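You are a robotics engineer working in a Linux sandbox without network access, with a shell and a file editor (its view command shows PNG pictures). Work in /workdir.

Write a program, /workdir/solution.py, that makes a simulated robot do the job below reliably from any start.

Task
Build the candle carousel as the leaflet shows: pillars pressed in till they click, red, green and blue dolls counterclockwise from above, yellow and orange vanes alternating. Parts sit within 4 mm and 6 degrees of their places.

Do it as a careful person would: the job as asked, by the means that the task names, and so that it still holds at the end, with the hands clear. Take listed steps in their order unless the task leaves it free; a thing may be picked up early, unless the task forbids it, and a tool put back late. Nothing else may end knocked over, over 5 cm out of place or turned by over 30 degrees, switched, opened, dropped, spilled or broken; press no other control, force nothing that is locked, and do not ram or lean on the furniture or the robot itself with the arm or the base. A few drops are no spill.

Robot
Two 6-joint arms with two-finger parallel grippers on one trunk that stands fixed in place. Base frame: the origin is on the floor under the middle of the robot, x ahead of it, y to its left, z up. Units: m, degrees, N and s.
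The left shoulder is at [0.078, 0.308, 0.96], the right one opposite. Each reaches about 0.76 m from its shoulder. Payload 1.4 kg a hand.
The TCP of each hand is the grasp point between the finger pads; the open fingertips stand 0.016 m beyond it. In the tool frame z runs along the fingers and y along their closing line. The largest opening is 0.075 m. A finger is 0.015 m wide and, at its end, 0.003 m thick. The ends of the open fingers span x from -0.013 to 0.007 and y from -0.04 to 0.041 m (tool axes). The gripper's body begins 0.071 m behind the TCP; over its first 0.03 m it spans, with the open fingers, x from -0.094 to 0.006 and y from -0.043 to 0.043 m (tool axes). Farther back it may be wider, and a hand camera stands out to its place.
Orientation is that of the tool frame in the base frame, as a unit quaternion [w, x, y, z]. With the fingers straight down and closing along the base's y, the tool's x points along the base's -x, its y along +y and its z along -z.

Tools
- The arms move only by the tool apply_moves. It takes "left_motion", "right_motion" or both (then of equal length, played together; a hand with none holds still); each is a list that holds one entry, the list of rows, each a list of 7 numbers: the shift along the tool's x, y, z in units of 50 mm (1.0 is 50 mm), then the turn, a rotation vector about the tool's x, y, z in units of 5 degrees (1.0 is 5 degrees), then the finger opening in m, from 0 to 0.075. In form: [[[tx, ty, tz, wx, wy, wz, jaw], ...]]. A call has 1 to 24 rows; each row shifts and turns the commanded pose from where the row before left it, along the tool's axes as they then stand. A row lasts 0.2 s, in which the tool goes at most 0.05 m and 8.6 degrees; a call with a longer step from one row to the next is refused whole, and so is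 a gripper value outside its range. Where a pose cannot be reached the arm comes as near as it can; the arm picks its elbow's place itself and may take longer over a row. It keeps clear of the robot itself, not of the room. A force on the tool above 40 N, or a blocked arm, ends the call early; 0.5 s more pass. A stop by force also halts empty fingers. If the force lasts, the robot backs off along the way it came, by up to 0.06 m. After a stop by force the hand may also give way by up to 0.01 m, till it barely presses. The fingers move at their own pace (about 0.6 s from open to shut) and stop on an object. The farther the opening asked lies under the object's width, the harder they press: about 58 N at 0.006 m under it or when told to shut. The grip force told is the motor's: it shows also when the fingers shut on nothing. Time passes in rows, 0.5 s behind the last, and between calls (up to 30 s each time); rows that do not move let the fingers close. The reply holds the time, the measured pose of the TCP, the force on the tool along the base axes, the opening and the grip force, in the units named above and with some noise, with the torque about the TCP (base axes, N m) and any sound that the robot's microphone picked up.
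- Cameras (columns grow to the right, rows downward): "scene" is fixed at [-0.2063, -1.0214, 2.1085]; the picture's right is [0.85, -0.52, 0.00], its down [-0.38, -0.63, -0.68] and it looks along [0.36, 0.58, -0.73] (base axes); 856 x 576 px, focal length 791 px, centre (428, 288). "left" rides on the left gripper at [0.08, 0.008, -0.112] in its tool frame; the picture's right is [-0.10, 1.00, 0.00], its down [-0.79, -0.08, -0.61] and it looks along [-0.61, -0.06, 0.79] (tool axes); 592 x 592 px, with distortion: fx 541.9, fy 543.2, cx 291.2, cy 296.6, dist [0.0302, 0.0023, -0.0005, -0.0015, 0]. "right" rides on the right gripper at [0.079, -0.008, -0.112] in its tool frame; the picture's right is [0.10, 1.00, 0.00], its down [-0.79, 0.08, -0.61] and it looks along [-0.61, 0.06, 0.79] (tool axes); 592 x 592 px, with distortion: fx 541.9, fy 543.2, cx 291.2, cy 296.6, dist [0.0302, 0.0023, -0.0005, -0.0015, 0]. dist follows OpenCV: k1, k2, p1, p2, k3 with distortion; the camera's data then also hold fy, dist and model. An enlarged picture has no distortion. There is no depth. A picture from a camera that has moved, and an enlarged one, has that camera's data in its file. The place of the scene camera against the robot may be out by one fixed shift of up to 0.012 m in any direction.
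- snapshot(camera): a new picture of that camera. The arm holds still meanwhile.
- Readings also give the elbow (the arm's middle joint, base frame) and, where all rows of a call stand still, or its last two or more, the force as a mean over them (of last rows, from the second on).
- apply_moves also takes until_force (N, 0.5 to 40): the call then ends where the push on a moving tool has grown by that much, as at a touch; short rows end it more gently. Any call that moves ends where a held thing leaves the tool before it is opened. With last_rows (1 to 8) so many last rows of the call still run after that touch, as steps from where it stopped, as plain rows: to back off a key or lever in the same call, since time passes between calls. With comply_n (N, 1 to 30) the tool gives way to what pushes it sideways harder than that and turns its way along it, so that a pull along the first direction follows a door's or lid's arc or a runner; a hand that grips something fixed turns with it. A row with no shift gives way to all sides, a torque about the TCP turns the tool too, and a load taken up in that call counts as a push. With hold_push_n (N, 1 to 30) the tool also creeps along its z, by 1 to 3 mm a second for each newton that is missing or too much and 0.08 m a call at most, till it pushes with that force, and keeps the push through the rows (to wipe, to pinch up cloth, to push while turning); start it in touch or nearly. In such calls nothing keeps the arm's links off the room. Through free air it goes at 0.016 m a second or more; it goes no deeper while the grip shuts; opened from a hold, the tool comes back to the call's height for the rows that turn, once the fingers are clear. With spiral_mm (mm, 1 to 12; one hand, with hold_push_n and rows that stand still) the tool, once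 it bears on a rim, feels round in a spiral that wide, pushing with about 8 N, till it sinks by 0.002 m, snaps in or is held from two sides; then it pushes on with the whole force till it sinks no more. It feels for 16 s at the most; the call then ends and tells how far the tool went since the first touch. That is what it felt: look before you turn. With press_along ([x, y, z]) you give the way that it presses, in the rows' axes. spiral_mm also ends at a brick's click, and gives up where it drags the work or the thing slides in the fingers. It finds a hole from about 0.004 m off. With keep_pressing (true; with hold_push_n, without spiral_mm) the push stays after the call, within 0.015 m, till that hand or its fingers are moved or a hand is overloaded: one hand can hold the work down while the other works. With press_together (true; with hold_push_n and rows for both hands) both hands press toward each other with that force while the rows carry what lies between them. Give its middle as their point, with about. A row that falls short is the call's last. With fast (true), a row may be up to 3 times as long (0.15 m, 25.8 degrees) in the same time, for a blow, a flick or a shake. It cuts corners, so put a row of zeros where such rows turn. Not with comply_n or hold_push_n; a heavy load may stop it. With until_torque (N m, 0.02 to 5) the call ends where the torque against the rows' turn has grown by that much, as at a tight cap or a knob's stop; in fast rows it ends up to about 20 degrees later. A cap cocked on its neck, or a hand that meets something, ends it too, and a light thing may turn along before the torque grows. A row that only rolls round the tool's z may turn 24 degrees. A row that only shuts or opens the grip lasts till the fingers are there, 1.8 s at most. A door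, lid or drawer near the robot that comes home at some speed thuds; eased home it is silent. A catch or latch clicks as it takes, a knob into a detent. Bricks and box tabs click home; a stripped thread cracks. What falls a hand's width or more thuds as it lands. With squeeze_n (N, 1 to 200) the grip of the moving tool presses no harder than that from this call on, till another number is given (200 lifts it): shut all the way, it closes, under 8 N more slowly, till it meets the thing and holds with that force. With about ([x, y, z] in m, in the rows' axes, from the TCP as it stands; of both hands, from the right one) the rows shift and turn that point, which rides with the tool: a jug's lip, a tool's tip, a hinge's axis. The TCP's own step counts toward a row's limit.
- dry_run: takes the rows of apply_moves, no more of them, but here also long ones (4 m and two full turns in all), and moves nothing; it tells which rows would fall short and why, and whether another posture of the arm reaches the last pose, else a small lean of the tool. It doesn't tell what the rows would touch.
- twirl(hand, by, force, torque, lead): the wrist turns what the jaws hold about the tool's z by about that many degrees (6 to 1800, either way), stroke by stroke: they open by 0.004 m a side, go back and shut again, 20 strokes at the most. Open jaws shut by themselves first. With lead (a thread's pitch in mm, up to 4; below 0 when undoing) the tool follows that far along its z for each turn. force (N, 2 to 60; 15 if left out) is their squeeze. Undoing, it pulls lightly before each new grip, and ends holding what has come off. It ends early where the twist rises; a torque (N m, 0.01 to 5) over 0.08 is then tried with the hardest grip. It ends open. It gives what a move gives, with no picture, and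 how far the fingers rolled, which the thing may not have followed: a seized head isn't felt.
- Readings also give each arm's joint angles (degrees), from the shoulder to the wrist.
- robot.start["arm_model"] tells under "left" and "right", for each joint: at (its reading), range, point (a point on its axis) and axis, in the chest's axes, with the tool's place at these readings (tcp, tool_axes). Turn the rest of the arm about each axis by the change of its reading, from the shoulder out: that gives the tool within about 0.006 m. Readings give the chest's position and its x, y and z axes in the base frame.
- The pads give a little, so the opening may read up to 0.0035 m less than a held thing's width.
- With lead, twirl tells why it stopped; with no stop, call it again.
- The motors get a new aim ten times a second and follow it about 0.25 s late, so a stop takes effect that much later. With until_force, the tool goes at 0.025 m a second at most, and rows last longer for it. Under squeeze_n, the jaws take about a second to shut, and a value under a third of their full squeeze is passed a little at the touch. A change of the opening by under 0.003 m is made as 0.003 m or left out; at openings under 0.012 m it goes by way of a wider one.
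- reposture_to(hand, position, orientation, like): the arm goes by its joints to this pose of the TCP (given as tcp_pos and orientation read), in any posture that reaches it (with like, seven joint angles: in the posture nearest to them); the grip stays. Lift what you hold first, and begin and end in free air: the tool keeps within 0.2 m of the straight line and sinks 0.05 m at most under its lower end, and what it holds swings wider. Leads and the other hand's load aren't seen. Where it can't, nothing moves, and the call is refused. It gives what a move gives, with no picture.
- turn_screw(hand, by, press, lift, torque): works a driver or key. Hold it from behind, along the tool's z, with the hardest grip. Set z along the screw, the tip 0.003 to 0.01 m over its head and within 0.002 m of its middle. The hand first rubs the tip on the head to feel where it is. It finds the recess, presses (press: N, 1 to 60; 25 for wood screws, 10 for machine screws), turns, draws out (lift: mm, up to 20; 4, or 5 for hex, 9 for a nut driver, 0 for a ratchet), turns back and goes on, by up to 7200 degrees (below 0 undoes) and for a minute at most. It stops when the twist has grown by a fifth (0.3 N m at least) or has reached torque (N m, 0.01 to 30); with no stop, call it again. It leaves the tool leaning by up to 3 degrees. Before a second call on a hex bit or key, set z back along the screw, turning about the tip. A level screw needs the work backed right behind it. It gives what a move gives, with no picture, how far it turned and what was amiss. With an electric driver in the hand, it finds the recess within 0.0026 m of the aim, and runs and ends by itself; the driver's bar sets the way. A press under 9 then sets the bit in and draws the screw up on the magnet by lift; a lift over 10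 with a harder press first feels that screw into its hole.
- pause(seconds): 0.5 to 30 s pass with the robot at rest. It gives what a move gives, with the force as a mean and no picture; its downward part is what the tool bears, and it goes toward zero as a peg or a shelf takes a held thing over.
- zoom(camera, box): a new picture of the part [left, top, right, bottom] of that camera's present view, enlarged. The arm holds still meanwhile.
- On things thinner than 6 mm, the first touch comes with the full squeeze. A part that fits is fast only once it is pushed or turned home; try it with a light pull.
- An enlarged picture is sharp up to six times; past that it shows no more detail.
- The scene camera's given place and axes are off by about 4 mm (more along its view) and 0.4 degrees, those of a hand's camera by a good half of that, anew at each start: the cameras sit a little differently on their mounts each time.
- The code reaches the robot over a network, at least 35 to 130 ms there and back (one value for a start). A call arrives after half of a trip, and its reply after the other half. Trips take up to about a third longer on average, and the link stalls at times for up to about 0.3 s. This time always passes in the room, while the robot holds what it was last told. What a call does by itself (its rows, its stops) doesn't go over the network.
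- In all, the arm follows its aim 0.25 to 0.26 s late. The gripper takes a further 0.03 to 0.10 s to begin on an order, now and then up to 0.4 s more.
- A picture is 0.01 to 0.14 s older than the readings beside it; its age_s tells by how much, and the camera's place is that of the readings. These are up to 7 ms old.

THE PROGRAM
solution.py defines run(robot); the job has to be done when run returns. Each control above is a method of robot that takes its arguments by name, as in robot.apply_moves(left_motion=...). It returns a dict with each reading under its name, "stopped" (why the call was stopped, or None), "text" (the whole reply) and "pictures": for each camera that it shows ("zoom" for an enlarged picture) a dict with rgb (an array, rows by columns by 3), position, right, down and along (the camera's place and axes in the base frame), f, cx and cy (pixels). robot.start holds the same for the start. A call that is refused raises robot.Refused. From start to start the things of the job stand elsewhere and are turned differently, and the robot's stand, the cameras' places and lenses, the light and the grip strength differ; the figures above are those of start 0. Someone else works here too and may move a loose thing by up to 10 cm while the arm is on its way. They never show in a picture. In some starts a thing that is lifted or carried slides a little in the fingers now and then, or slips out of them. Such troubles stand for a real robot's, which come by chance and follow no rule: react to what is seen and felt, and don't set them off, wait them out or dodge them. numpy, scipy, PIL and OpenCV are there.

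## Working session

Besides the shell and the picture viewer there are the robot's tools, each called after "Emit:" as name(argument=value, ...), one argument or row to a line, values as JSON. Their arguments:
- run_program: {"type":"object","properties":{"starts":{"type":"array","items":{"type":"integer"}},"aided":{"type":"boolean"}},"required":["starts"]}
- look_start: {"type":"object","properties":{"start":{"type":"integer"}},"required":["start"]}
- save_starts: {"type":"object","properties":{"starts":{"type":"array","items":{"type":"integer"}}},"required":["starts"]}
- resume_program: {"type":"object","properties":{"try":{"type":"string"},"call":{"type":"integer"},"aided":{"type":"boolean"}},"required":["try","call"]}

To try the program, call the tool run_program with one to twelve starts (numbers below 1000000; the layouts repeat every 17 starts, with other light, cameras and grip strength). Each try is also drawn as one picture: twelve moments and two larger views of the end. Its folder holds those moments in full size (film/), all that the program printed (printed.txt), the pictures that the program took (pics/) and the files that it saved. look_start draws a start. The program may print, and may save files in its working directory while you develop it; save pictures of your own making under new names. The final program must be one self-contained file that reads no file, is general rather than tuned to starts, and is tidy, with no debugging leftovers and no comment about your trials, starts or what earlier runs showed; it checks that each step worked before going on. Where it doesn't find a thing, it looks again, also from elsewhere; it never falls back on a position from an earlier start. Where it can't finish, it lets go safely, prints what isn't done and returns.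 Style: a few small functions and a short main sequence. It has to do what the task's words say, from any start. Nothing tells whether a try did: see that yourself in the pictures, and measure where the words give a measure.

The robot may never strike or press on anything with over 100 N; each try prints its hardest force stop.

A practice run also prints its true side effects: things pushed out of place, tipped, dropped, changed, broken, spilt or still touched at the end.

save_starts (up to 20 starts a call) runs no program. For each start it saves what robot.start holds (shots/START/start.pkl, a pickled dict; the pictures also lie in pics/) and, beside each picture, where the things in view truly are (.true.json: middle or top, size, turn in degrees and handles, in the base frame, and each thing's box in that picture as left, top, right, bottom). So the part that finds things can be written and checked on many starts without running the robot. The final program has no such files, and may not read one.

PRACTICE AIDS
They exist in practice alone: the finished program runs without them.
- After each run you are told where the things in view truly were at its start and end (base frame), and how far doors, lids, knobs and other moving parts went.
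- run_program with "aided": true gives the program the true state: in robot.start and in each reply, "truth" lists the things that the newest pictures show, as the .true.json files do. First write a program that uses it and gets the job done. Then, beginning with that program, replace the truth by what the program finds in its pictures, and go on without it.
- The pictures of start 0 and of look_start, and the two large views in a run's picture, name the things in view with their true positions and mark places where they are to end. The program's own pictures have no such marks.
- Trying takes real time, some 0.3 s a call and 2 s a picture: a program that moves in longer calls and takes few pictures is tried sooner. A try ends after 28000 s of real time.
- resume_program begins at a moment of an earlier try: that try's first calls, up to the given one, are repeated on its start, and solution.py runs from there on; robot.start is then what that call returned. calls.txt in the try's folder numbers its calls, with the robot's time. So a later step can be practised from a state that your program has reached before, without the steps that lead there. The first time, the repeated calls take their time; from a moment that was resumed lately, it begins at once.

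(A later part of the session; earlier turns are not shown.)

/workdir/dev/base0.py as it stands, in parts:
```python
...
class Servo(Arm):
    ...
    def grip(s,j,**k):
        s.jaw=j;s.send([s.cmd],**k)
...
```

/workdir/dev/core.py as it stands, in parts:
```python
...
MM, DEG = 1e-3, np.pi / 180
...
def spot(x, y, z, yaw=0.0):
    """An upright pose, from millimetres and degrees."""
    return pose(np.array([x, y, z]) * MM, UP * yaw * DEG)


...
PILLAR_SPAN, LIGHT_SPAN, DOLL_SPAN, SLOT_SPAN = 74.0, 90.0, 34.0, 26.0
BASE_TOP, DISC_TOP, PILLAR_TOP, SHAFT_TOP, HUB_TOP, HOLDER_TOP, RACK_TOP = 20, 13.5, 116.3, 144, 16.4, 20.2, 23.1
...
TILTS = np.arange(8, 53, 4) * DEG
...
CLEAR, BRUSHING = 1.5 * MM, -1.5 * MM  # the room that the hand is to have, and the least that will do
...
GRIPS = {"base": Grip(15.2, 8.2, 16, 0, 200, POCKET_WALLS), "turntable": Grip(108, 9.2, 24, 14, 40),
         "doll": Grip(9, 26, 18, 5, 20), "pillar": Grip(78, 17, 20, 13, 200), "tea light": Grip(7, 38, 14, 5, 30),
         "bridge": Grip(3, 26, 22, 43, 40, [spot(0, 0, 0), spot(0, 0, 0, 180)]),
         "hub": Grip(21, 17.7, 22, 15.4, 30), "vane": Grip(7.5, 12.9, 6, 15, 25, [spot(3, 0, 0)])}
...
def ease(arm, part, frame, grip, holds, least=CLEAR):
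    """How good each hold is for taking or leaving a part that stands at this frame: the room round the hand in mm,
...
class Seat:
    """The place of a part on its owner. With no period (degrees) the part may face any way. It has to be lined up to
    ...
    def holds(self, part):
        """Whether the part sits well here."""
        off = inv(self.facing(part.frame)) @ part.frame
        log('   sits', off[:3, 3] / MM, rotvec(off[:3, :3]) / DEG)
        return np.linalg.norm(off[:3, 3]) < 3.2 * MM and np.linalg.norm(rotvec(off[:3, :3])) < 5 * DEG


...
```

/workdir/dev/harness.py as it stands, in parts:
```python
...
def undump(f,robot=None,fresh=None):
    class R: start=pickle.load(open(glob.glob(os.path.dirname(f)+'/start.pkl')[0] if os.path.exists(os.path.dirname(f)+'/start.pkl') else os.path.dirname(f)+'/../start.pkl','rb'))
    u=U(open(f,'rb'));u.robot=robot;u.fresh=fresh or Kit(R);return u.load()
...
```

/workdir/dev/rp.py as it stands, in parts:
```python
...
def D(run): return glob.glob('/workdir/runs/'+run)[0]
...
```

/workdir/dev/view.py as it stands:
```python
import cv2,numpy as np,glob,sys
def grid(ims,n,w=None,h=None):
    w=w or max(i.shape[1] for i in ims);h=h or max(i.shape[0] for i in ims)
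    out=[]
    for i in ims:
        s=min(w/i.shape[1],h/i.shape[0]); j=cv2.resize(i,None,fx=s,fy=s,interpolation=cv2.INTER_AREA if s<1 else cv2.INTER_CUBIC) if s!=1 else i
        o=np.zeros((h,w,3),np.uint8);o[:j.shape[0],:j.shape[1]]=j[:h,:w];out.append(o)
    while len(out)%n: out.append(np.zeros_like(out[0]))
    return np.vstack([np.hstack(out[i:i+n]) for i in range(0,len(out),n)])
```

```bash
cd /workdir/dev; sed -i 's/    for a in k.arms: a.bias.local=.*/    for a in k.arms: a.bias.local=RNG.multivariate_normal(np.zeros(6),k.world.cov[a.bias.terms,a.bias.terms])*.8/' dry.py; cat > t33.py <<'E'
from rp import *
k=undump(D('025_start235')+'/end.pkl');grip=GRIPS['vane']
seat=Seat(k.hub, spot(0, 0, 0, 60 * 3) @ spot(SLOT_SPAN, 0, HUB_TOP), 360, 0.25)
part=[v for v in k.vanes if v.name.startswith('orange') and not v.built_in][0];a=k.right;b=k.base.local.copy()
for x in range(460,521,15):
    o=[]
    for y in range(-20,101,20):
        k.base.local=b.copy();k.base.local[:2,3]=x*MM,y*MM
        e=ease(a,part,seat.frame,grip,seat.turns[:,None]@grip.holds[0],BRUSHING).max(0);o.append('%4.1f/%2.0f'%(e.max(),TILTS[e.argmax()]/DEG))
    print(x,*o)
E
python3 t33.py; (python3 dry.py 4 6 7 > /tmp/d1.txt 2>&1 & python3 dry.py 10 11 13 > /tmp/d2.txt 2>&1; wait); cat /tmp/d1.txt /tmp/d2.txt
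```

```text
460  4.1/32  3.7/32  3.5/36  3.1/36  2.9/40  2.5/44  2.3/48
475  3.6/32  3.5/36  3.0/36  2.9/40  2.4/44  2.2/48  2.2/48
490  3.3/36  3.0/40  2.8/40  2.4/44  2.2/48  2.2/48  2.1/52
505  2.9/40  2.7/40  2.4/44  2.2/48  2.2/48  2.1/52  2.0/52
520  2.5/40  2.3/44  2.2/48  2.1/48  2.1/52  1.9/52  1.6/52
4 |be |ba drag |tu L13t4 |do L11t10 |do drag L10t9 |do drag L9t9 |pi L14t0 |pi L12t6 |li R7t2 L8t8 |li R7t9 |li R6t11 |li R11t7 |br L6t7 L6t7 |hu L13t5 |va R8t8 drag |va R4t8 drag |va R4t8 drag |va R4t8 drag |va R3t8 drag |va R4t8 54s
6 |be |ba drag |tu L13t3 |do L10t9 |do drag L11t10 |do drag L7t9 |pi L13t0 |pi L12t6 |li L9t9 L6t7 |li R8t9 |li R6t2 |li R12t8 |br L6t5 L6t5 |hu L11t9 |va R8t8 drag |va R4t8 drag |va R4t8 drag |va R4t8 drag |va R3t8 drag |va R4t8 42s
7 |be |ba drag |tu L13t3 |do L10t9 |do drag L10t10 |do drag L9t9 |pi L13t2 |pi L12t6 |li L9t9 L6t8 |li R9t7 |li R8t2 |li R12t7 |br --1 drag L10t4 L10t4 |hu L12t7 |va R7t8 drag |va R4t7 drag |va R4t7 drag |va R4t7 drag |va R4t7 drag |va R4t7 42s
10 |be |ba drag |tu L13t4 |do L12t9 |do drag L10t9 |do drag L9t9 |pi L13t0 |pi L12t6 |li R8t2 L7t9 |li R9t8 |li R7t3 |li R12t8 |br --1 drag L10t4 L10t4 |hu L12t8 |va R7t8 drag |va R4t8 drag |va R4t8 drag |va R4t8 drag |va R2t9 drag |va R4t8 46s
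11 |be |ba drag |tu L13t4 |do L11t9 |do drag L10t10 |do drag L9t9 |pi L14t0 |pi L12t6 |li R7t2 L8t9 |li R7t8 |li R7t2 |li R11t8 |br --1 drag L10t5 L10t5 |hu L12t9 |va R8t8 drag |va R4t8 drag |va R4t8 drag |va R4t8 drag |va R3t8 drag |va R4t8 44s
13 |be |ba drag |tu L13t4 |do L10t9 |do drag L9t9 |do drag L8t9 |pi L14t0 |pi L12t7 |li L7t8 L8t8 |li R6t10 |li R7t2 |li R11t7 |br L10t7 L10t7 |hu L13t5 |va R7t8 drag |va R4t8 drag |va R3t8 drag |va R4t8 drag |va R3t8 drag |va R3t8 44s
```

```bash
cd /workdir/runs; for d in 02[345]*; do echo $d $(stat -c %y $d/start.pkl | cut -c12-19) $(stat -c %y $d/log.txt | cut -c12-19) $(grep CHECKPOINT $d/log.txt | tail -1); done; nproc; free -g | head -2; df -h /workdir | tail -1; du -sh /workdir/runs
```

```text
023_start100 01:51:25 02:11:40 303 526.4 CHECKPOINT 8 real 1045 cpu 85 pics 143
023_start103 01:51:26 02:35:36 769 1160.7 CHECKPOINT 16 real 2580 cpu 219 pics 396
023_start105 01:51:25 03:10:44 1000 1534.2 CHECKPOINT 19 real 3453 cpu 279 pics 525
023_start111 01:51:21 02:55:30 982 1514.3 CHECKPOINT 19 real 3225 cpu 256 pics 486
024_start203 03:41:17 04:38:44 995 1525.0 CHECKPOINT 21 real 3447 cpu 273 pics 504
024_start206 03:41:19 04:48:03 1167 1797.1 CHECKPOINT 21 real 4004 cpu 305 pics 618
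024_start216 03:41:19 04:39:53 994 1572.7 CHECKPOINT 21 real 3514 cpu 267 pics 501
024_start218 03:41:19 03:53:04 83 153.2 CHECKPOINT 3 real 287 cpu 21 pics 33
025_start235 05:02:34 06:03:59 1171 1677.6 CHECKPOINT 17 real 3678 cpu 319 pics 628
025_start238 05:02:33 06:05:57 1229 1695.6 CHECKPOINT 21 real 3804 cpu 326 pics 670
025_start243 05:02:33 05:10:48
025_start246 05:02:34 06:27:00 468 823.4 CHECKPOINT 10 real 1731 cpu 149 pics 220
2
               total        used        free      shared  buff/cache   available
Mem:               3           0           3           0           0           3
/dev/vda        252G   12G   71G  14% /
9.4G	/workdir/runs
```

```bash
cd /workdir; ls; ls dev | head -80; cat solution.py; wc -l src/*.py dev/core.py
```

```text
dev
pics
runs
shots
solution.py
src
start0
__pycache__
aim.py
base0.py
biases.pkl
biasview.py
brief.py
build.py
ck.txt
core.py
dry.py
e1.py
e2.py
f1.py
g1.py
g2.py
g3.py
g4.py
g5.py
g6.py
g7.py
harness.py
jd.py
kin.py
meas.py
ov.py
ovz.py
plan0.py
plan1.py
plan2.py
plan3.py
plan4.py
plan5.py
plan6.py
plan7.py
plan8.py
reachstat.py
rp.py
sh4.sh
shadow.py
slides.py
sol_steps.py
src_018
src_019
src_020
src_022
src_023
src_024
src_025
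src_026pre
sub.py
surv.py
surv2.py
surv3.py
surv4.py
t1.py
t10.py
t11.py
t12.py
t13.py
t14.py
t15.py
t16.py
t17.py
t18.py
t19.py
t2.py
t20.py
t21.py
t22.py
t23.py
t24.py
t25.py
t26.py
t27.py
t28.py
t29.py
t3.py
t30.py
t31.py
t32.py
import sys,os
sys.path.insert(0,'/workdir/dev')
import harness,core
from core import *
from harness import log,trace
for n in 'travel reach grab pick let_go steer line_up wriggle press_home put_in leave drag put_back stroke recover survey'.split(): trace(n)
harness.S.cap=2300
def do(k,x):
    t=core.persist(k,*x)
    if t: raise Failed(t)
def steps(k):
    return [lambda x=x:do(k,x[1:]) for x in core.STEPS+[('',core.clear_hands)]]
def run(robot):
    harness.run(robot,steps)
   141 src/a_geom.py
    61 src/b_shapes.py
   330 src/c_world.py
   368 src/d_arm.py
   123 src/e_kit.py
   122 src/f_plan.py
   361 src/g_hand.py
   179 src/h_main.py
  1685 dev/core.py
  3370 total
```

Emit:
run_program(
  starts=[344,345,346,347,348,350,351,353],
)

```text
start 344: the program ran to its end; ended at 2300 s after 1586 calls; force stops 0; side effects: none; picture: runs/027_start344/film.png
truly, at the start (base frame, m): carousel base middle [0.553, 0.04, 0.75], turned -87.0 degrees; doll turntable middle [0.42, 0.426, 0.834], turned -83.0 degrees; red carousel doll middle [0.522, 0.194, 0.773], turned -86.0 degrees; green carousel doll middle [0.526, 0.343, 0.773], turned -86.0 degrees; blue carousel doll middle [0.525, 0.25, 0.773], turned -107.0 degrees; carousel bridge middle [0.624, 0.295, 0.747], turned -62.0 degrees; rotor hub middle [0.568, 0.45, 0.762], turned -65.0 degrees; yellow vane middle [0.417, -0.149, 0.766], turned -2.0 degrees; orange vane middle [0.415, -0.198, 0.766], turned -2.0 degrees; yellow vane middle [0.409, -0.348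, 0.766], turned -2.0 degrees; orange vane middle [0.413, -0.248, 0.766], turned -2.0 degrees; yellow vane middle [0.407, -0.398, 0.766], turned -2.0 degrees; orange vane middle [0.411, -0.298, 0.766], turned -2.0 degrees; tea light middle [0.589, -0.154, 0.748], turned -70.0 degrees; tea light middle [0.6, -0.227, 0.748], turned -89.0 degrees; tea light middle [0.658, -0.285, 0.748], turned -100.0 degrees
truly, at the end (base frame, m): carousel base middle [0.461, 0.03, 0.75], turned -2.0 degrees; doll turntable middle [0.461, 0.03, 0.833], turned 12.0 degrees; red carousel doll middle [0.494, 0.02, 0.801], turned 42.0 degrees; green carousel doll middle [0.454, 0.063, 0.801], turned -106.0 degrees; blue carousel doll middle [0.436, 0.007, 0.801], turned -92.0 degrees; carousel bridge middle [0.462, 0.03, 0.883], turned -2.0 degrees; rotor hub middle [0.462, 0.03, 0.925], turned -58.0 degrees; yellow vane middle [0.528, 0.032, 0.923], turned 2.0 degrees; orange vane middle [0.416, -0.198, 0.766], turned -3.0 degrees; yellow vane middle [0.426, 0.086, 0.923], turned 122.0 degrees; orange vane middle [0.497, -0.027, 0.923], turned -58.0 degrees; yellow vane middle [0.43, -0.029, 0.923], turned -118.0 degrees; orange vane middle [0.395, 0.028, 0.923], turned -178.0 degrees; tea light middle [0.399, 0.095, 0.763], turned -152.0 degrees; tea light middle [0.522, -0.036, 0.763], turned -4.0 degrees; tea light middle [0.526, 0.092, 0.763], turned -21.0 degrees
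cap at step 19

start 345: the program ran to its end; ended at 1641 s after 1119 calls; force stops 0; side effects: none; picture: runs/027_start345/film.png
truly, at the start (base frame, m): carousel base middle [0.565, 0.049, 0.75], turned -90.0 degrees; doll turntable middle [0.379, 0.343, 0.834], turned -86.0 degrees; red carousel doll middle [0.488, 0.215, 0.773], turned -108.0 degrees; green carousel doll middle [0.502, 0.317, 0.773], turned -114.0 degrees; blue carousel doll middle [0.523, 0.271, 0.773], turned -86.0 degrees; carousel bridge middle [0.587, 0.274, 0.747], turned -84.0 degrees; rotor hub middle [0.675, 0.436, 0.762], turned -121.0 degrees; yellow vane middle [0.436, -0.124, 0.766], turned 6.0 degrees; orange vane middle [0.44, -0.174, 0.766], turned 6.0 degrees; yellow vane middle [0.455, -0.323, 0.766], turned 6.0 degrees; orange vane middle [0.445, -0.224, 0.766], turned 6.0 degrees; yellow vane middle [0.46, -0.373, 0.766], turned 6.0 degrees; orange vane middle [0.45, -0.273, 0.766], turned 6.0 degrees; tea light middle [0.638, -0.166, 0.748], turned -88.0 degrees; tea light middle [0.547, -0.125, 0.748], turned -116.0 degrees; tea light middle [0.598, -0.273, 0.748], turned -120.0 degrees
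truly, at the end (base frame, m): carousel base middle [0.484, 0.03, 0.75], turned -176.0 degrees; doll turntable middle [0.484, 0.031, 0.833], turned -20.0 degrees; red carousel doll middle [0.45, 0.025, 0.801], turned -63.0 degrees; green carousel doll middle [0.505, 0.004, 0.801], turned 31.0 degrees; blue carousel doll middle [0.496, 0.063, 0.801], turned 177.0 degrees; carousel bridge middle [0.483, 0.03, 0.883], turned 4.0 degrees; rotor hub middle [0.483, 0.03, 0.925], turned -117.0 degrees; yellow vane middle [0.453, -0.028, 0.923], turned -117.0 degrees; orange vane middle [0.514, 0.09, 0.923], turned 63.0 degrees; yellow vane middle [0.447, 0.086, 0.923], turned 123.0 degrees; orange vane middle [0.519, -0.025, 0.923], turned -57.0 degrees; yellow vane middle [0.55, 0.034, 0.923], turned 3.0 degrees; orange vane middle [0.417, 0.028, 0.923], turned -177.0 degrees; tea light middle [0.425, -0.038, 0.763], turned -28.0 degrees; tea light middle [0.542, 0.098, 0.763], turned -140.0 degrees; tea light middle [0.415, 0.089, 0.763], turned -18.0 degrees
ok t=1641

start 346: the program ran to its end; ended at 1643 s after 1071 calls; force stops 0; side effects: none; picture: runs/027_start346/film.png
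truly, at the start (base frame, m): carousel base middle [0.542, 0.04, 0.75], turned -91.0 degrees; doll turntable middle [0.397, 0.404, 0.834], turned -72.0 degrees; red carousel doll middle [0.515, 0.202, 0.773], turned -97.0 degrees; green carousel doll middle [0.523, 0.391, 0.773], turned -102.0 degrees; blue carousel doll middle [0.518, 0.259, 0.773], turned -99.0 degrees; carousel bridge middle [0.568, 0.264, 0.747], turned -90.0 degrees; rotor hub middle [0.672, 0.453, 0.762], turned -70.0 degrees; yellow vane middle [0.415, -0.168, 0.766], turned 4.0 degrees; orange vane middle [0.418, -0.218, 0.766], turned 3.0 degrees; yellow vane middle [0.427, -0.368, 0.766], turned 3.0 degrees; orange vane middle [0.421, -0.268, 0.766], turned 3.0 degrees; yellow vane middle [0.43, -0.417, 0.766], turned 3.0 degrees; orange vane middle [0.424, -0.318, 0.766], turned 3.0 degrees; tea light middle [0.619, -0.151, 0.748], turned -78.0 degrees; tea light middle [0.534, -0.148, 0.748], turned -103.0 degrees; tea light middle [0.635, -0.284, 0.748], turned -81.0 degrees
truly, at the end (base frame, m): carousel base middle [0.478, 0.025, 0.75], turned -176.0 degrees; doll turntable middle [0.478, 0.025, 0.833], turned 132.0 degrees; red carousel doll middle [0.453, 0.001, 0.801], turned -31.0 degrees; green carousel doll middle [0.511, 0.015, 0.801], turned 131.0 degrees; blue carousel doll middle [0.471, 0.058, 0.801], turned -94.0 degrees; carousel bridge middle [0.479, 0.025, 0.883], turned 4.0 degrees; rotor hub middle [0.478, 0.024, 0.925], turned -60.0 degrees; yellow vane middle [0.445, -0.033, 0.923], turned -120.0 degrees; orange vane middle [0.511, 0.082, 0.923], turned 60.0 degrees; yellow vane middle [0.444, 0.082, 0.923], turned 120.0 degrees; orange vane middle [0.412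, 0.024, 0.923], turned -180.0 degrees; yellow vane middle [0.545, 0.025, 0.923], turned 0.0 degrees; orange vane middle [0.511, -0.033, 0.923], turned -60.0 degrees; tea light middle [0.545, -0.035, 0.763], turned -23.0 degrees; tea light middle [0.537, 0.092, 0.763], turned -126.0 degrees; tea light middle [0.41, 0.084, 0.763], turned -144.0 degrees
ok t=1643

start 347: the program ran to its end; ended at 1512 s after 932 calls; force stops 0; side effects: none; picture: runs/027_start347/film.png
truly, at the start (base frame, m): carousel base middle [0.57, 0.03, 0.75], turned -90.0 degrees; doll turntable middle [0.418, 0.386, 0.834], turned -95.0 degrees; red carousel doll middle [0.514, 0.201, 0.773], turned -72.0 degrees; green carousel doll middle [0.533, 0.384, 0.773], turned -93.0 degrees; blue carousel doll middle [0.523, 0.285, 0.773], turned -107.0 degrees; carousel bridge middle [0.588, 0.256, 0.747], turned -94.0 degrees; rotor hub middle [0.666, 0.336, 0.762], turned -90.0 degrees; yellow vane middle [0.417, -0.156, 0.766], turned -1.0 degrees; orange vane middle [0.416, -0.206, 0.766], turned -1.0 degrees; yellow vane middle [0.412, -0.356, 0.766], turned -1.0 degrees; orange vane middle [0.415, -0.256, 0.766], turned -1.0 degrees; yellow vane middle [0.411, -0.406, 0.766], turned -1.0 degrees; orange vane middle [0.413, -0.306, 0.766], turned -1.0 degrees; tea light middle [0.575, -0.129, 0.748], turned -82.0 degrees; tea light middle [0.514, -0.17, 0.748], turned -105.0 degrees; tea light middle [0.513, -0.267, 0.748], turned -123.0 degrees
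truly, at the end (base frame, m): carousel base middle [0.489, 0.026, 0.75], turned -1.0 degrees; doll turntable middle [0.488, 0.026, 0.833], turned 12.0 degrees; red carousel doll middle [0.463, 0.003, 0.801], turned -19.0 degrees; green carousel doll middle [0.521, 0.016, 0.801], turned 47.0 degrees; blue carousel doll middle [0.481, 0.06, 0.801], turned -116.0 degrees; carousel bridge middle [0.488, 0.025, 0.883], turned -1.0 degrees; rotor hub middle [0.488, 0.026, 0.925], turned -60.0 degrees; yellow vane middle [0.555, 0.026, 0.923], turned 0.0 degrees; orange vane middle [0.521, 0.084, 0.923], turned 60.0 degrees; yellow vane middle [0.455, 0.083, 0.923], turned 120.0 degrees; orange vane middle [0.521, -0.032, 0.923], turned -60.0 degrees; yellow vane middle [0.455, -0.032, 0.923], turned -120.0 degrees; orange vane middle [0.422, 0.026, 0.923], turned -180.0 degrees; tea light middle [0.426, 0.091, 0.763], turned -102.0 degrees; tea light middle [0.553, 0.089, 0.763], turned -108.0 degrees; tea light middle [0.423, -0.036, 0.763], turned -5.0 degrees
ok t=1512

start 348: the program ran to its end; ended at 978 s after 543 calls; force stops 0; side effects: none; picture: runs/027_start348/film.png
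truly, at the start (base frame, m): carousel base middle [0.541, 0.043, 0.75], turned -84.0 degrees; doll turntable middle [0.417, 0.428, 0.834], turned -96.0 degrees; red carousel doll middle [0.51, 0.202, 0.773], turned -97.0 degrees; green carousel doll middle [0.503, 0.334, 0.773], turned -124.0 degrees; blue carousel doll middle [0.569, 0.314, 0.773], turned -89.0 degrees; carousel bridge middle [0.661, 0.302, 0.747], turned -122.0 degrees; rotor hub middle [0.635, 0.45, 0.762], turned -67.0 degrees; yellow vane middle [0.46, -0.176, 0.766], turned -3.0 degrees; orange vane middle [0.457, -0.226, 0.766], turned -3.0 degrees; yellow vane middle [0.448, -0.376, 0.766], turned -3.0 degrees; orange vane middle [0.454, -0.276, 0.766], turned -3.0 degrees; yellow vane middle [0.445, -0.426, 0.766], turned -3.0 degrees; orange vane middle [0.451, -0.326, 0.766], turned -3.0 degrees; tea light middle [0.565, -0.13, 0.748], turned -84.0 degrees; tea light middle [0.627, -0.219, 0.748], turned -115.0 degrees; tea light middle [0.547, -0.272, 0.748], turned -99.0 degrees
truly, at the end (base frame, m): carousel base middle [0.478, 0.008, 0.75], turned -3.0 degrees; doll turntable middle [0.478, 0.008, 0.833], turned -19.0 degrees; red carousel doll middle [0.501, -0.018, 0.801], turned 24.0 degrees; green carousel doll middle [0.49, 0.04, 0.801], turned 150.0 degrees; blue carousel doll middle [0.444, 0.001, 0.801], turned -146.0 degrees; carousel bridge middle [0.661, 0.302, 0.747], turned -122.0 degrees; rotor hub middle [0.635, 0.45, 0.762], turned -67.0 degrees; yellow vane middle [0.46, -0.176, 0.766], turned -3.0 degrees; orange vane middle [0.457, -0.226, 0.766], turned -3.0 degrees; yellow vane middle [0.448, -0.376, 0.766], turned -3.0 degrees; orange vane middle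 [0.454, -0.276, 0.766], turned -3.0 degrees; yellow vane middle [0.445, -0.426, 0.766], turned -3.0 degrees; orange vane middle [0.451, -0.326, 0.766], turned -3.0 degrees; tea light middle [0.565, -0.13, 0.748], turned -84.0 degrees; tea light middle [0.627, -0.219, 0.748], turned -115.0 degrees; tea light middle [0.547, -0.272, 0.748], turned -99.0 degrees
FAILED step 6 not found: holder

start 350: the program ran to its end; ended at 1680 s after 1102 calls; force stops 0; side effects: none; picture: runs/027_start350/film.png
truly, at the start (base frame, m): carousel base middle [0.57, 0.03, 0.75], turned -90.0 degrees; doll turntable middle [0.419, 0.36, 0.834], turned -100.0 degrees; red carousel doll middle [0.49, 0.2, 0.773], turned -81.0 degrees; green carousel doll middle [0.521, 0.332, 0.773], turned -88.0 degrees; blue carousel doll middle [0.527, 0.278, 0.773], turned -59.0 degrees; carousel bridge middle [0.589, 0.301, 0.747], turned -81.0 degrees; rotor hub middle [0.651, 0.452, 0.762], turned -79.0 degrees; yellow vane middle [0.425, -0.129, 0.766], turned 0.0 degrees; orange vane middle [0.425, -0.179, 0.766], turned 0.0 degrees; yellow vane middle [0.424, -0.329, 0.766], turned 0.0 degrees; orange vane middle [0.425, -0.229, 0.766], turned 0.0 degrees; yellow vane middle [0.424, -0.379, 0.766], turned 0.0 degrees; orange vane middle [0.424, -0.279, 0.766], turned 0.0 degrees; tea light middle [0.61, -0.13, 0.748], turned -117.0 degrees; tea light middle [0.653, -0.199, 0.748], turned -72.0 degrees; tea light middle [0.615, -0.276, 0.748], turned -120.0 degrees
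truly, at the end (base frame, m): carousel base middle [0.483, 0.025, 0.75], turned -178.0 degrees; doll turntable middle [0.483, 0.025, 0.833], turned -21.0 degrees; red carousel doll middle [0.449, 0.019, 0.801], turned -108.0 degrees; green carousel doll middle [0.504, -0.002, 0.801], turned 29.0 degrees; blue carousel doll middle [0.495, 0.057, 0.801], turned -146.0 degrees; carousel bridge middle [0.483, 0.024, 0.883], turned 2.0 degrees; rotor hub middle [0.483, 0.025, 0.925], turned -3.0 degrees; yellow vane middle [0.549, 0.021, 0.923], turned -3.0 degrees; orange vane middle [0.519, 0.08, 0.923], turned 57.0 degrees; yellow vane middle [0.453, 0.084, 0.923], turned 117.0 degrees; orange vane middle [0.513, -0.035, 0.923], turned -63.0 degrees; yellow vane middle [0.446, -0.031, 0.923], turned -123.0 degrees; orange vane middle [0.417, 0.029, 0.923], turned 177.0 degrees; tea light middle [0.421, -0.041, 0.763], turned -57.0 degrees; tea light middle [0.548, -0.037, 0.763], turned 6.0 degrees; tea light middle [0.416, 0.086, 0.763], turned -18.0 degrees
ok t=1680

start 351: the program ran to its end; ended at 1696 s after 1123 calls; force stops 0; side effects: none; picture: runs/027_start351/film.png
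truly, at the start (base frame, m): carousel base middle [0.55, 0.039, 0.75], turned -84.0 degrees; doll turntable middle [0.423, 0.401, 0.834], turned -98.0 degrees; red carousel doll middle [0.504, 0.22, 0.773], turned -81.0 degrees; green carousel doll middle [0.526, 0.37, 0.773], turned -72.0 degrees; blue carousel doll middle [0.527, 0.302, 0.773], turned -88.0 degrees; carousel bridge middle [0.584, 0.285, 0.747], turned -94.0 degrees; rotor hub middle [0.679, 0.436, 0.762], turned -54.0 degrees; yellow vane middle [0.436, -0.175, 0.766], turned 1.0 degrees; orange vane middle [0.438, -0.225, 0.766], turned 1.0 degrees; yellow vane middle [0.441, -0.375, 0.766], turned 1.0 degrees; orange vane middle [0.439, -0.275, 0.766], turned 1.0 degrees; yellow vane middle [0.442, -0.425, 0.766], turned 1.0 degrees; orange vane middle [0.44, -0.325, 0.766], turned 1.0 degrees; tea light middle [0.618, -0.183, 0.748], turned -94.0 degrees; tea light middle [0.544, -0.166, 0.748], turned -112.0 degrees; tea light middle [0.664, -0.296, 0.748], turned -91.0 degrees
truly, at the end (base frame, m): carousel base middle [0.485, 0.026, 0.75], turned 0.0 degrees; doll turntable middle [0.485, 0.026, 0.833], turned 17.0 degrees; red carousel doll middle [0.462, 0.001, 0.801], turned -21.0 degrees; green carousel doll middle [0.519, 0.018, 0.801], turned 71.0 degrees; blue carousel doll middle [0.475, 0.059, 0.801], turned -92.0 degrees; carousel bridge middle [0.485, 0.026, 0.883], turned 180.0 degrees; rotor hub middle [0.485, 0.026, 0.925], turned -57.0 degrees; yellow vane middle [0.455, -0.034, 0.923], turned -117.0 degrees; orange vane middle [0.515, 0.085, 0.923], turned 63.0 degrees; yellow vane middle [0.449, 0.081, 0.923], turned 123.0 degrees; orange vane middle [0.419,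 0.022, 0.923], turned -177.0 degrees; yellow vane middle [0.552, 0.029, 0.923], turned 3.0 degrees; orange vane middle [0.521, -0.03, 0.923], turned -57.0 degrees; tea light middle [0.421, -0.038, 0.763], turned -73.0 degrees; tea light middle [0.548, 0.089, 0.763], turned -139.0 degrees; tea light middle [0.548, -0.038, 0.763], turned -18.0 degrees
ok t=1696

start 353: the program ran to its end; ended at 1659 s after 1168 calls; force stops 0; side effects: none; picture: runs/027_start353/film.png
truly, at the start (base frame, m): carousel base middle [0.522, 0.037, 0.75], turned -92.0 degrees; doll turntable middle [0.406, 0.416, 0.834], turned -77.0 degrees; red carousel doll middle [0.507, 0.221, 0.773], turned -84.0 degrees; green carousel doll middle [0.526, 0.342, 0.773], turned -90.0 degrees; blue carousel doll middle [0.525, 0.27, 0.773], turned -88.0 degrees; carousel bridge middle [0.615, 0.285, 0.747], turned -57.0 degrees; rotor hub middle [0.574, 0.489, 0.762], turned -86.0 degrees; yellow vane middle [0.419, -0.173, 0.766], turned 7.0 degrees; orange vane middle [0.425, -0.223, 0.766], turned 7.0 degrees; yellow vane middle [0.444, -0.372, 0.766], turned 7.0 degrees; orange vane middle [0.431, -0.273, 0.766], turned 7.0 degrees; yellow vane middle [0.45, -0.421, 0.766], turned 7.0 degrees; orange vane middle [0.437, -0.322, 0.766], turned 7.0 degrees; tea light middle [0.512, -0.126, 0.748], turned -94.0 degrees; tea light middle [0.517, -0.2, 0.748], turned -58.0 degrees; tea light middle [0.611, -0.177, 0.748], turned -128.0 degrees
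truly, at the end (base frame, m): carousel base middle [0.485, 0.027, 0.75], turned -178.0 degrees; doll turntable middle [0.484, 0.027, 0.833], turned 13.0 degrees; red carousel doll middle [0.46, 0.003, 0.801], turned -65.0 degrees; green carousel doll middle [0.517, 0.017, 0.801], turned 88.0 degrees; blue carousel doll middle [0.476, 0.06, 0.801], turned 140.0 degrees; carousel bridge middle [0.484, 0.026, 0.883], turned 2.0 degrees; rotor hub middle [0.484, 0.027, 0.925], turned -60.0 degrees; yellow vane middle [0.45, 0.084, 0.923], turned 120.0 degrees; orange vane middle [0.518, -0.031, 0.923], turned -60.0 degrees; yellow vane middle [0.451, -0.031, 0.923], turned -120.0 degrees; orange vane middle [0.418, 0.026, 0.923], turned -180.0 degrees; yellow vane middle [0.551, 0.027, 0.923], turned 0.0 degrees; orange vane middle [0.517, 0.084, 0.923], turned 60.0 degrees; tea light middle [0.546, 0.092, 0.763], turned -131.0 degrees; tea light middle [0.418, 0.088, 0.763], turned 44.0 degrees; tea light middle [0.422, -0.039, 0.763], turned -81.0 degrees
ok t=1659
```

```bash
cd /workdir; ls -la --time-style=full-iso runs/027_start*/log.txt runs/027_start*/ck_00.pkl 2>/dev/null; ls runs/027_start348 | head -40
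```

```text
-rw-r--r-- 1 agent agent 175142 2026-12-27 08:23:22.876034449 +0000 runs/027_start344/log.txt
-rw-r--r-- 1 agent agent 116826 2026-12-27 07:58:44.451972092 +0000 runs/027_start345/log.txt
-rw-r--r-- 1 agent agent 110661 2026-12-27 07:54:46.467962054 +0000 runs/027_start346/log.txt
-rw-r--r-- 1 agent agent  94958 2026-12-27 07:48:36.143946435 +0000 runs/027_start347/log.txt
-rw-r--r-- 1 agent agent  64626 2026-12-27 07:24:45.275886083 +0000 runs/027_start348/log.txt
-rw-r--r-- 1 agent agent 113718 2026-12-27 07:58:33.223971618 +0000 runs/027_start350/log.txt
-rw-r--r-- 1 agent agent 117274 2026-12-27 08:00:48.911514192 +0000 runs/027_start351/log.txt
-rw-r--r-- 1 agent agent 122232 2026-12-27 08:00:20.795426962 +0000 runs/027_start353/log.txt
calls.txt
ck_01.pkl
ck_02.pkl
ck_03.pkl
ck_04.pkl
ck_05.pkl
ck_06.pkl
data.pkl
end.pkl
film
film.png
log.txt
ov
pics
printed.txt
rec.pkl
solution.py
st
start.pkl
```

```bash
cd /workdir; cat src/a_geom.py src/b_shapes.py
```

```text
"""Builds the candle carousel in the leaflet's order.

The parts are known by their shapes. Their outlines are fitted to the camera pictures, and one
Kalman filter keeps the parts' poses together with the errors of the arms and cameras. Each part
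is picked up, lined up over its seat by sight, eased in, and checked after letting go.
Shapes are written in millimetres; all else is in metres and radians unless a name says otherwise.
"""
from itertools import accumulate

import cv2
import numpy as np
from scipy.linalg import block_diag
from scipy.spatial import ConvexHull, cKDTree
from scipy.spatial.transform import Rotation

MM, DEG = 1e-3, np.pi / 180
TABLE = 0.74
WORK_AREA = (0.28, 0.8), (-0.65, 0.65)
WORK_SPOT = np.array([0.475, 0.02, TABLE])  # where both hands reach into the carousel
UP = np.array([0.0, 0.0, 1.0])


# ---------------------------------------------------------------- poses

def rotvec(matrix):
    return Rotation.from_matrix(matrix.reshape(-1, 3, 3)).as_rotvec().reshape(matrix.shape[:-1])


def pose(shift=(0, 0, 0), turn=(0, 0, 0)):
    """The 4 x 4 pose with this translation and rotation vector."""
    out = np.eye(4)
    out[:3, :3], out[:3, 3] = cv2.Rodrigues(np.array(turn, float))[0], shift
    return out


def spot(x, y, z, yaw=0.0):
    """An upright pose, from millimetres and degrees."""
    return pose(np.array([x, y, z]) * MM, UP * yaw * DEG)


def inv(frame):
    return np.linalg.inv(frame)


def carry(frame, points):
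    return points @ frame[:3, :3].T + frame[:3, 3]


def yaw_of(frame):
    return np.arctan2(frame[1, 0], frame[0, 0])


def lean_of(frame):
    return np.arccos(np.clip(frame[..., 2, 2], -1, 1))


def wrap(angle, period=2 * np.pi):
    return (angle + period / 2) % period - period / 2


def unit(vectors):
    return vectors / (np.linalg.norm(vectors, axis=-1, keepdims=True) + 1e-12)


# ---------------------------------------------------------------- shapes

def ring(radius, z, x=0.0, y=0.0):
    angle = np.linspace(0, 2 * np.pi, 4 * int(2 + 2.5 * radius ** 0.5), endpoint=False)
    return np.c_[x + radius * np.cos(angle), y + radius * np.sin(angle), np.full(len(angle), z)]


def lathe(*profile):
    """Corners of a convex turned solid, from (radius, height) pairs."""
    widest = max(radius for radius, _ in profile)
    return np.vstack([ring(widest, z) * [radius / widest, radius / widest, 1] for radius, z in profile])


def box(xs, ys, zs):
    return np.array([[x, y, z] for x in xs for y in ys for z in zs], float)


def turned(points, degrees):
    return carry(spot(0, 0, 0, degrees), np.array(points, float))


def depth_outside(planes, points):
    """How far points lie outside a convex solid (below 0: inside); a little short near its corners."""
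    return (points @ planes[:, :3].T + planes[:, 3]).max(-1)


class Shape:
    """Convex solids and level loops drawn on them, each with a colour; kept as short edge pieces.

    A loop is a "hole" (the colour lies round it), a "disc" (the colour fills it) or a "floor" (a
    sunken disc, of which only the far side shows).
    """

    def __init__(self, solids, loops=()):
        hulls = [ConvexHull(np.array(corners, float) * MM) for corners, _ in solids]
        self.hulls = [(hull.points, np.unique(hull.equations.round(7), axis=0)) for hull in hulls]
        pieces = []
        for hull, (_, colour) in zip(hulls, solids):
            face, k = np.nonzero(hull.neighbors > np.arange(len(hull.neighbors))[:, None])
            normals = hull.equations[face, :3], hull.equations[hull.neighbors[face, k], :3]
            ends = hull.points[hull.simplices[face, (k + 1) % 3]], hull.points[hull.simplices[face, (k + 2) % 3]]
            bent = (normals[0] * normals[1]).sum(1) < 0.99999
            piece = self.cut(*(part[bent] for part in ends + normals), colour, False)
            for (corners, planes), (_, other) in zip(self.hulls, solids):
                if corners is not hull.points:
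                    outside = depth_outside(planes, piece[0]) > (0.1 if other == colour else -0.1) * MM
                    piece = [column[outside] for column in piece]
            pieces.append(piece)
        for loop, colour, kind in loops:
            loop = np.array(loop, float) * MM
            inward = unit(loop.mean(0) - (loop + np.roll(loop, 1, 0)) / 2)
            facing = inward if kind == "floor" else 0 * inward + UP
            pieces.append(self.cut(loop, np.roll(loop, 1, 0), facing, inward if kind == "hole" else -inward, colour, True))
        (self.points, self.steps, self.first, self.second,
         self.colour, self.drawn) = (np.concatenate(column) for column in zip(*pieces))
        self.sharp = ((self.first * self.second).sum(1) < 0.6) & ~self.drawn
        skin = np.vstack([self.points] + [self.scatter(hull) for hull in hulls])
        self.skin = skin[np.unique((skin / (3 * MM)).round(), axis=0, return_index=True)[1]]

    @staticmethod
    def cut(start, end, first, second, colour, drawn):
        counts = np.ceil(np.linalg.norm(end - start, axis=1) / (1.5 * MM)).astype(int)
        edge = np.repeat(np.arange(len(counts)), counts)
        steps = ((end - start) / counts[:, None])[edge]
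        along = np.concatenate([np.arange(count) + 0.5 for count in counts])[:, None]
        return (start[edge] + along * steps, steps, first[edge], second[edge],
                np.full(len(edge), layer(colour)), np.full(len(edge), drawn))

    @staticmethod
    def scatter(hull):
        """Points strewn over the faces of a solid."""
        random, faces = np.random.default_rng(0), hull.points[hull.simplices]
        areas = np.linalg.norm(np.cross(faces[:, 1] - faces[:, 0], faces[:, 2] - faces[:, 0]), axis=1)
        faces = faces[random.choice(len(faces), int(hull.area / (6 * MM) ** 2), p=areas / areas.sum())]
        return (faces * random.dirichlet([1, 1, 1], len(faces))[..., None]).sum(1)


# Hue, hue tolerance (degrees) and least saturation. "any" fits all colours; "dull" too, but its edges count little.
COLOURS = {"red": (355, 13, 0.35), "green": (140, 30, 0.3), "blue": (222, 16, 0.42), "yellow": (52, 12, 0.3),
           "orange": (22, 12, 0.35), "vane": (38, 28, 0.38), "wood": (35, 22, 0.12),
           "white": None, "any": None, "dull": None}
layer = list(COLOURS).index

PILLAR_SPAN, LIGHT_SPAN, DOLL_SPAN, SLOT_SPAN = 74.0, 90.0, 34.0, 26.0
BASE_TOP, DISC_TOP, PILLAR_TOP, SHAFT_TOP, HUB_TOP, HOLDER_TOP, RACK_TOP = 20, 13.5, 116.3, 144, 16.4, 20.2, 23.1


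def doll_shape(colour):
    return Shape([(lathe((12.2, 0), (13, 0.8), (13, 11.5), (10.55, 33.5), (5.1, 39.5)), colour),
                  (lathe((5.1, 39.5), (9.15, 43.6), (10.6, 52.5)), "wood"),
                  (lathe((10.5, 52.5), (10.4, 53.3), (6.2, 60), (0.8, 66)), colour)])


def vane_shape(colour):
    pitch = 30 * DEG
    blade = [(x, w * np.cos(pitch) + t * np.sin(pitch), 11.8 + w * np.sin(pitch) - t * np.cos(pitch))
             for x, half in ((7.7, 4.8), (34.9, 16.2), (77.4, 21), (87.4, 12)) for w in (-half, half) for t in (-1.1, 1.1)]
    return Shape([(box((-8.4, 8.4), (-6.45, 6.45), (0, 17.5)), colour), (blade, colour),
                  (box((-5.9, 5.9), (-3.9, 3.9), (-15, 0)), "dull")])


def finger_shape(side):
    cuts = [box((6.1, -4.6), (0, 2.9), [16]), box((6, -16.7), (0.2, 5.1), [4]), box((6, -30), (1.1, 7.8), [-10.5]),
            box((5.7, -66.2), (3.7, 24.6), [-50]), box((5.7, -92), (3.7, 25), (-60, -70))]
    return Shape([(np.vstack(pair) * [1, side, 1], "any") for pair in zip(cuts, cuts[1:])])


BASE = Shape([(lathe((117.9, 1.2), (117.9, BASE_TOP)), "wood")],
             [(ring(r, BASE_TOP, x), "wood", "hole") for r, x in ((4.05, 0), (5, -PILLAR_SPAN), (5, PILLAR_SPAN))]
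             + [(turned(ring(19.7, z, LIGHT_SPAN), a), "wood", kind) for a in range(45, 360, 90)
                for z, kind in ((BASE_TOP, "hole"), (BASE_TOP - 5, "floor"))])
TURNTABLE = Shape([(lathe((55.05, 2.5), (55.05, DISC_TOP)), "white"), (lathe((4.7, DISC_TOP), (4.7, SHAFT_TOP)), "wood"),
                   (lathe((3.2, SHAFT_TOP), (3.2, 158.4), (2.2, 159.4)), "wood"),
                   (lathe((2.3, -14), (3.6, -12.5), (3.6, 2.5)), "wood")],
                  [(turned(ring(13.4, DISC_TOP, DOLL_SPAN), a), "white", "hole") for a in (0, 120, 240)])
PILLAR = Shape([(lathe((3, -13), (4.5, -11.5), (4.5, 0)), "wood"), (lathe((3.75, PILLAR_TOP), (3.75, 130), (2, 132)), "wood")]
               + [(lathe(*profile), "red") for profile in (
                   [(9.2, 0), (9.2, 16.3), (6.75, 19.9)], [(6.75, 19.9), (9.3, 24.9), (7.8, 27.3)],
                   [(7.8, 27.3), (9.15, 60.5), (7.5, 97.3)], [(7.5, 97.3), (9.2, 99.3), (6.85, 104.1)],
                   [(6.85, 104.1), (9.2, 108.6), (9.2, PILLAR_TOP)])])
LIGHT = Shape([(lathe((19, 0), (19, 15.8)), "dull")], [(ring(18.75, 15.8), "white", "disc"), (ring(17, 14.1), "white", "floor")])
BRIDGE = Shape([(np.vstack([ring(13.05, z, x) for x in (-76.9, 76.9) for z in (0, 14.9)]), "green")],
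               [(ring(r, 14.9, x), "green", "hole") for r, x in ((5.5, 0), (4.35, -PILLAR_SPAN), (4.35, PILLAR_SPAN))])
HUB = Shape([(lathe((38.83, 0), (38.83, HUB_TOP)), "wood"), (lathe((8.85, HUB_TOP), (8.85, 35.8), (6.05, 40.5), (2, 43)), "red")],
            [(turned([(SLOT_SPAN + x, y, HUB_TOP) for x, y in ((-6.3, -4.3), (6.3, -4.3), (6.3, 4.3), (-6.3, 4.3))], a),
              "wood", "hole") for a in range(0, 360, 60)])
HOLDER = Shape([(box((-50, 180), (-30, 30), (0, HOLDER_TOP)), "any")])
RACK = Shape([(box((-23.3, 23.3), (-150, 150), (0, RACK_TOP)), "any")])
PALM = Shape([(np.vstack([box((-93, 4), (-43, 43), (-82, -66)), ring(33, -135, -44.5)[::2]]), "any")])
WRIST = Shape([(box((-128, -8), (-34, 34), (-205, -132)), "any")])


def camera_shape(mount):
    """The hand camera's case and its stalk."""
    case = carry(mount, box((-11, 11), (-11, 11), (-22, -1)) * MM) / MM
    return Shape([(case, "any"), (np.vstack([box((-5, 5), (-5, 5), (-5, 5)) + end for end in (case.mean(0), (0, 0, -118))]), "any")])
```

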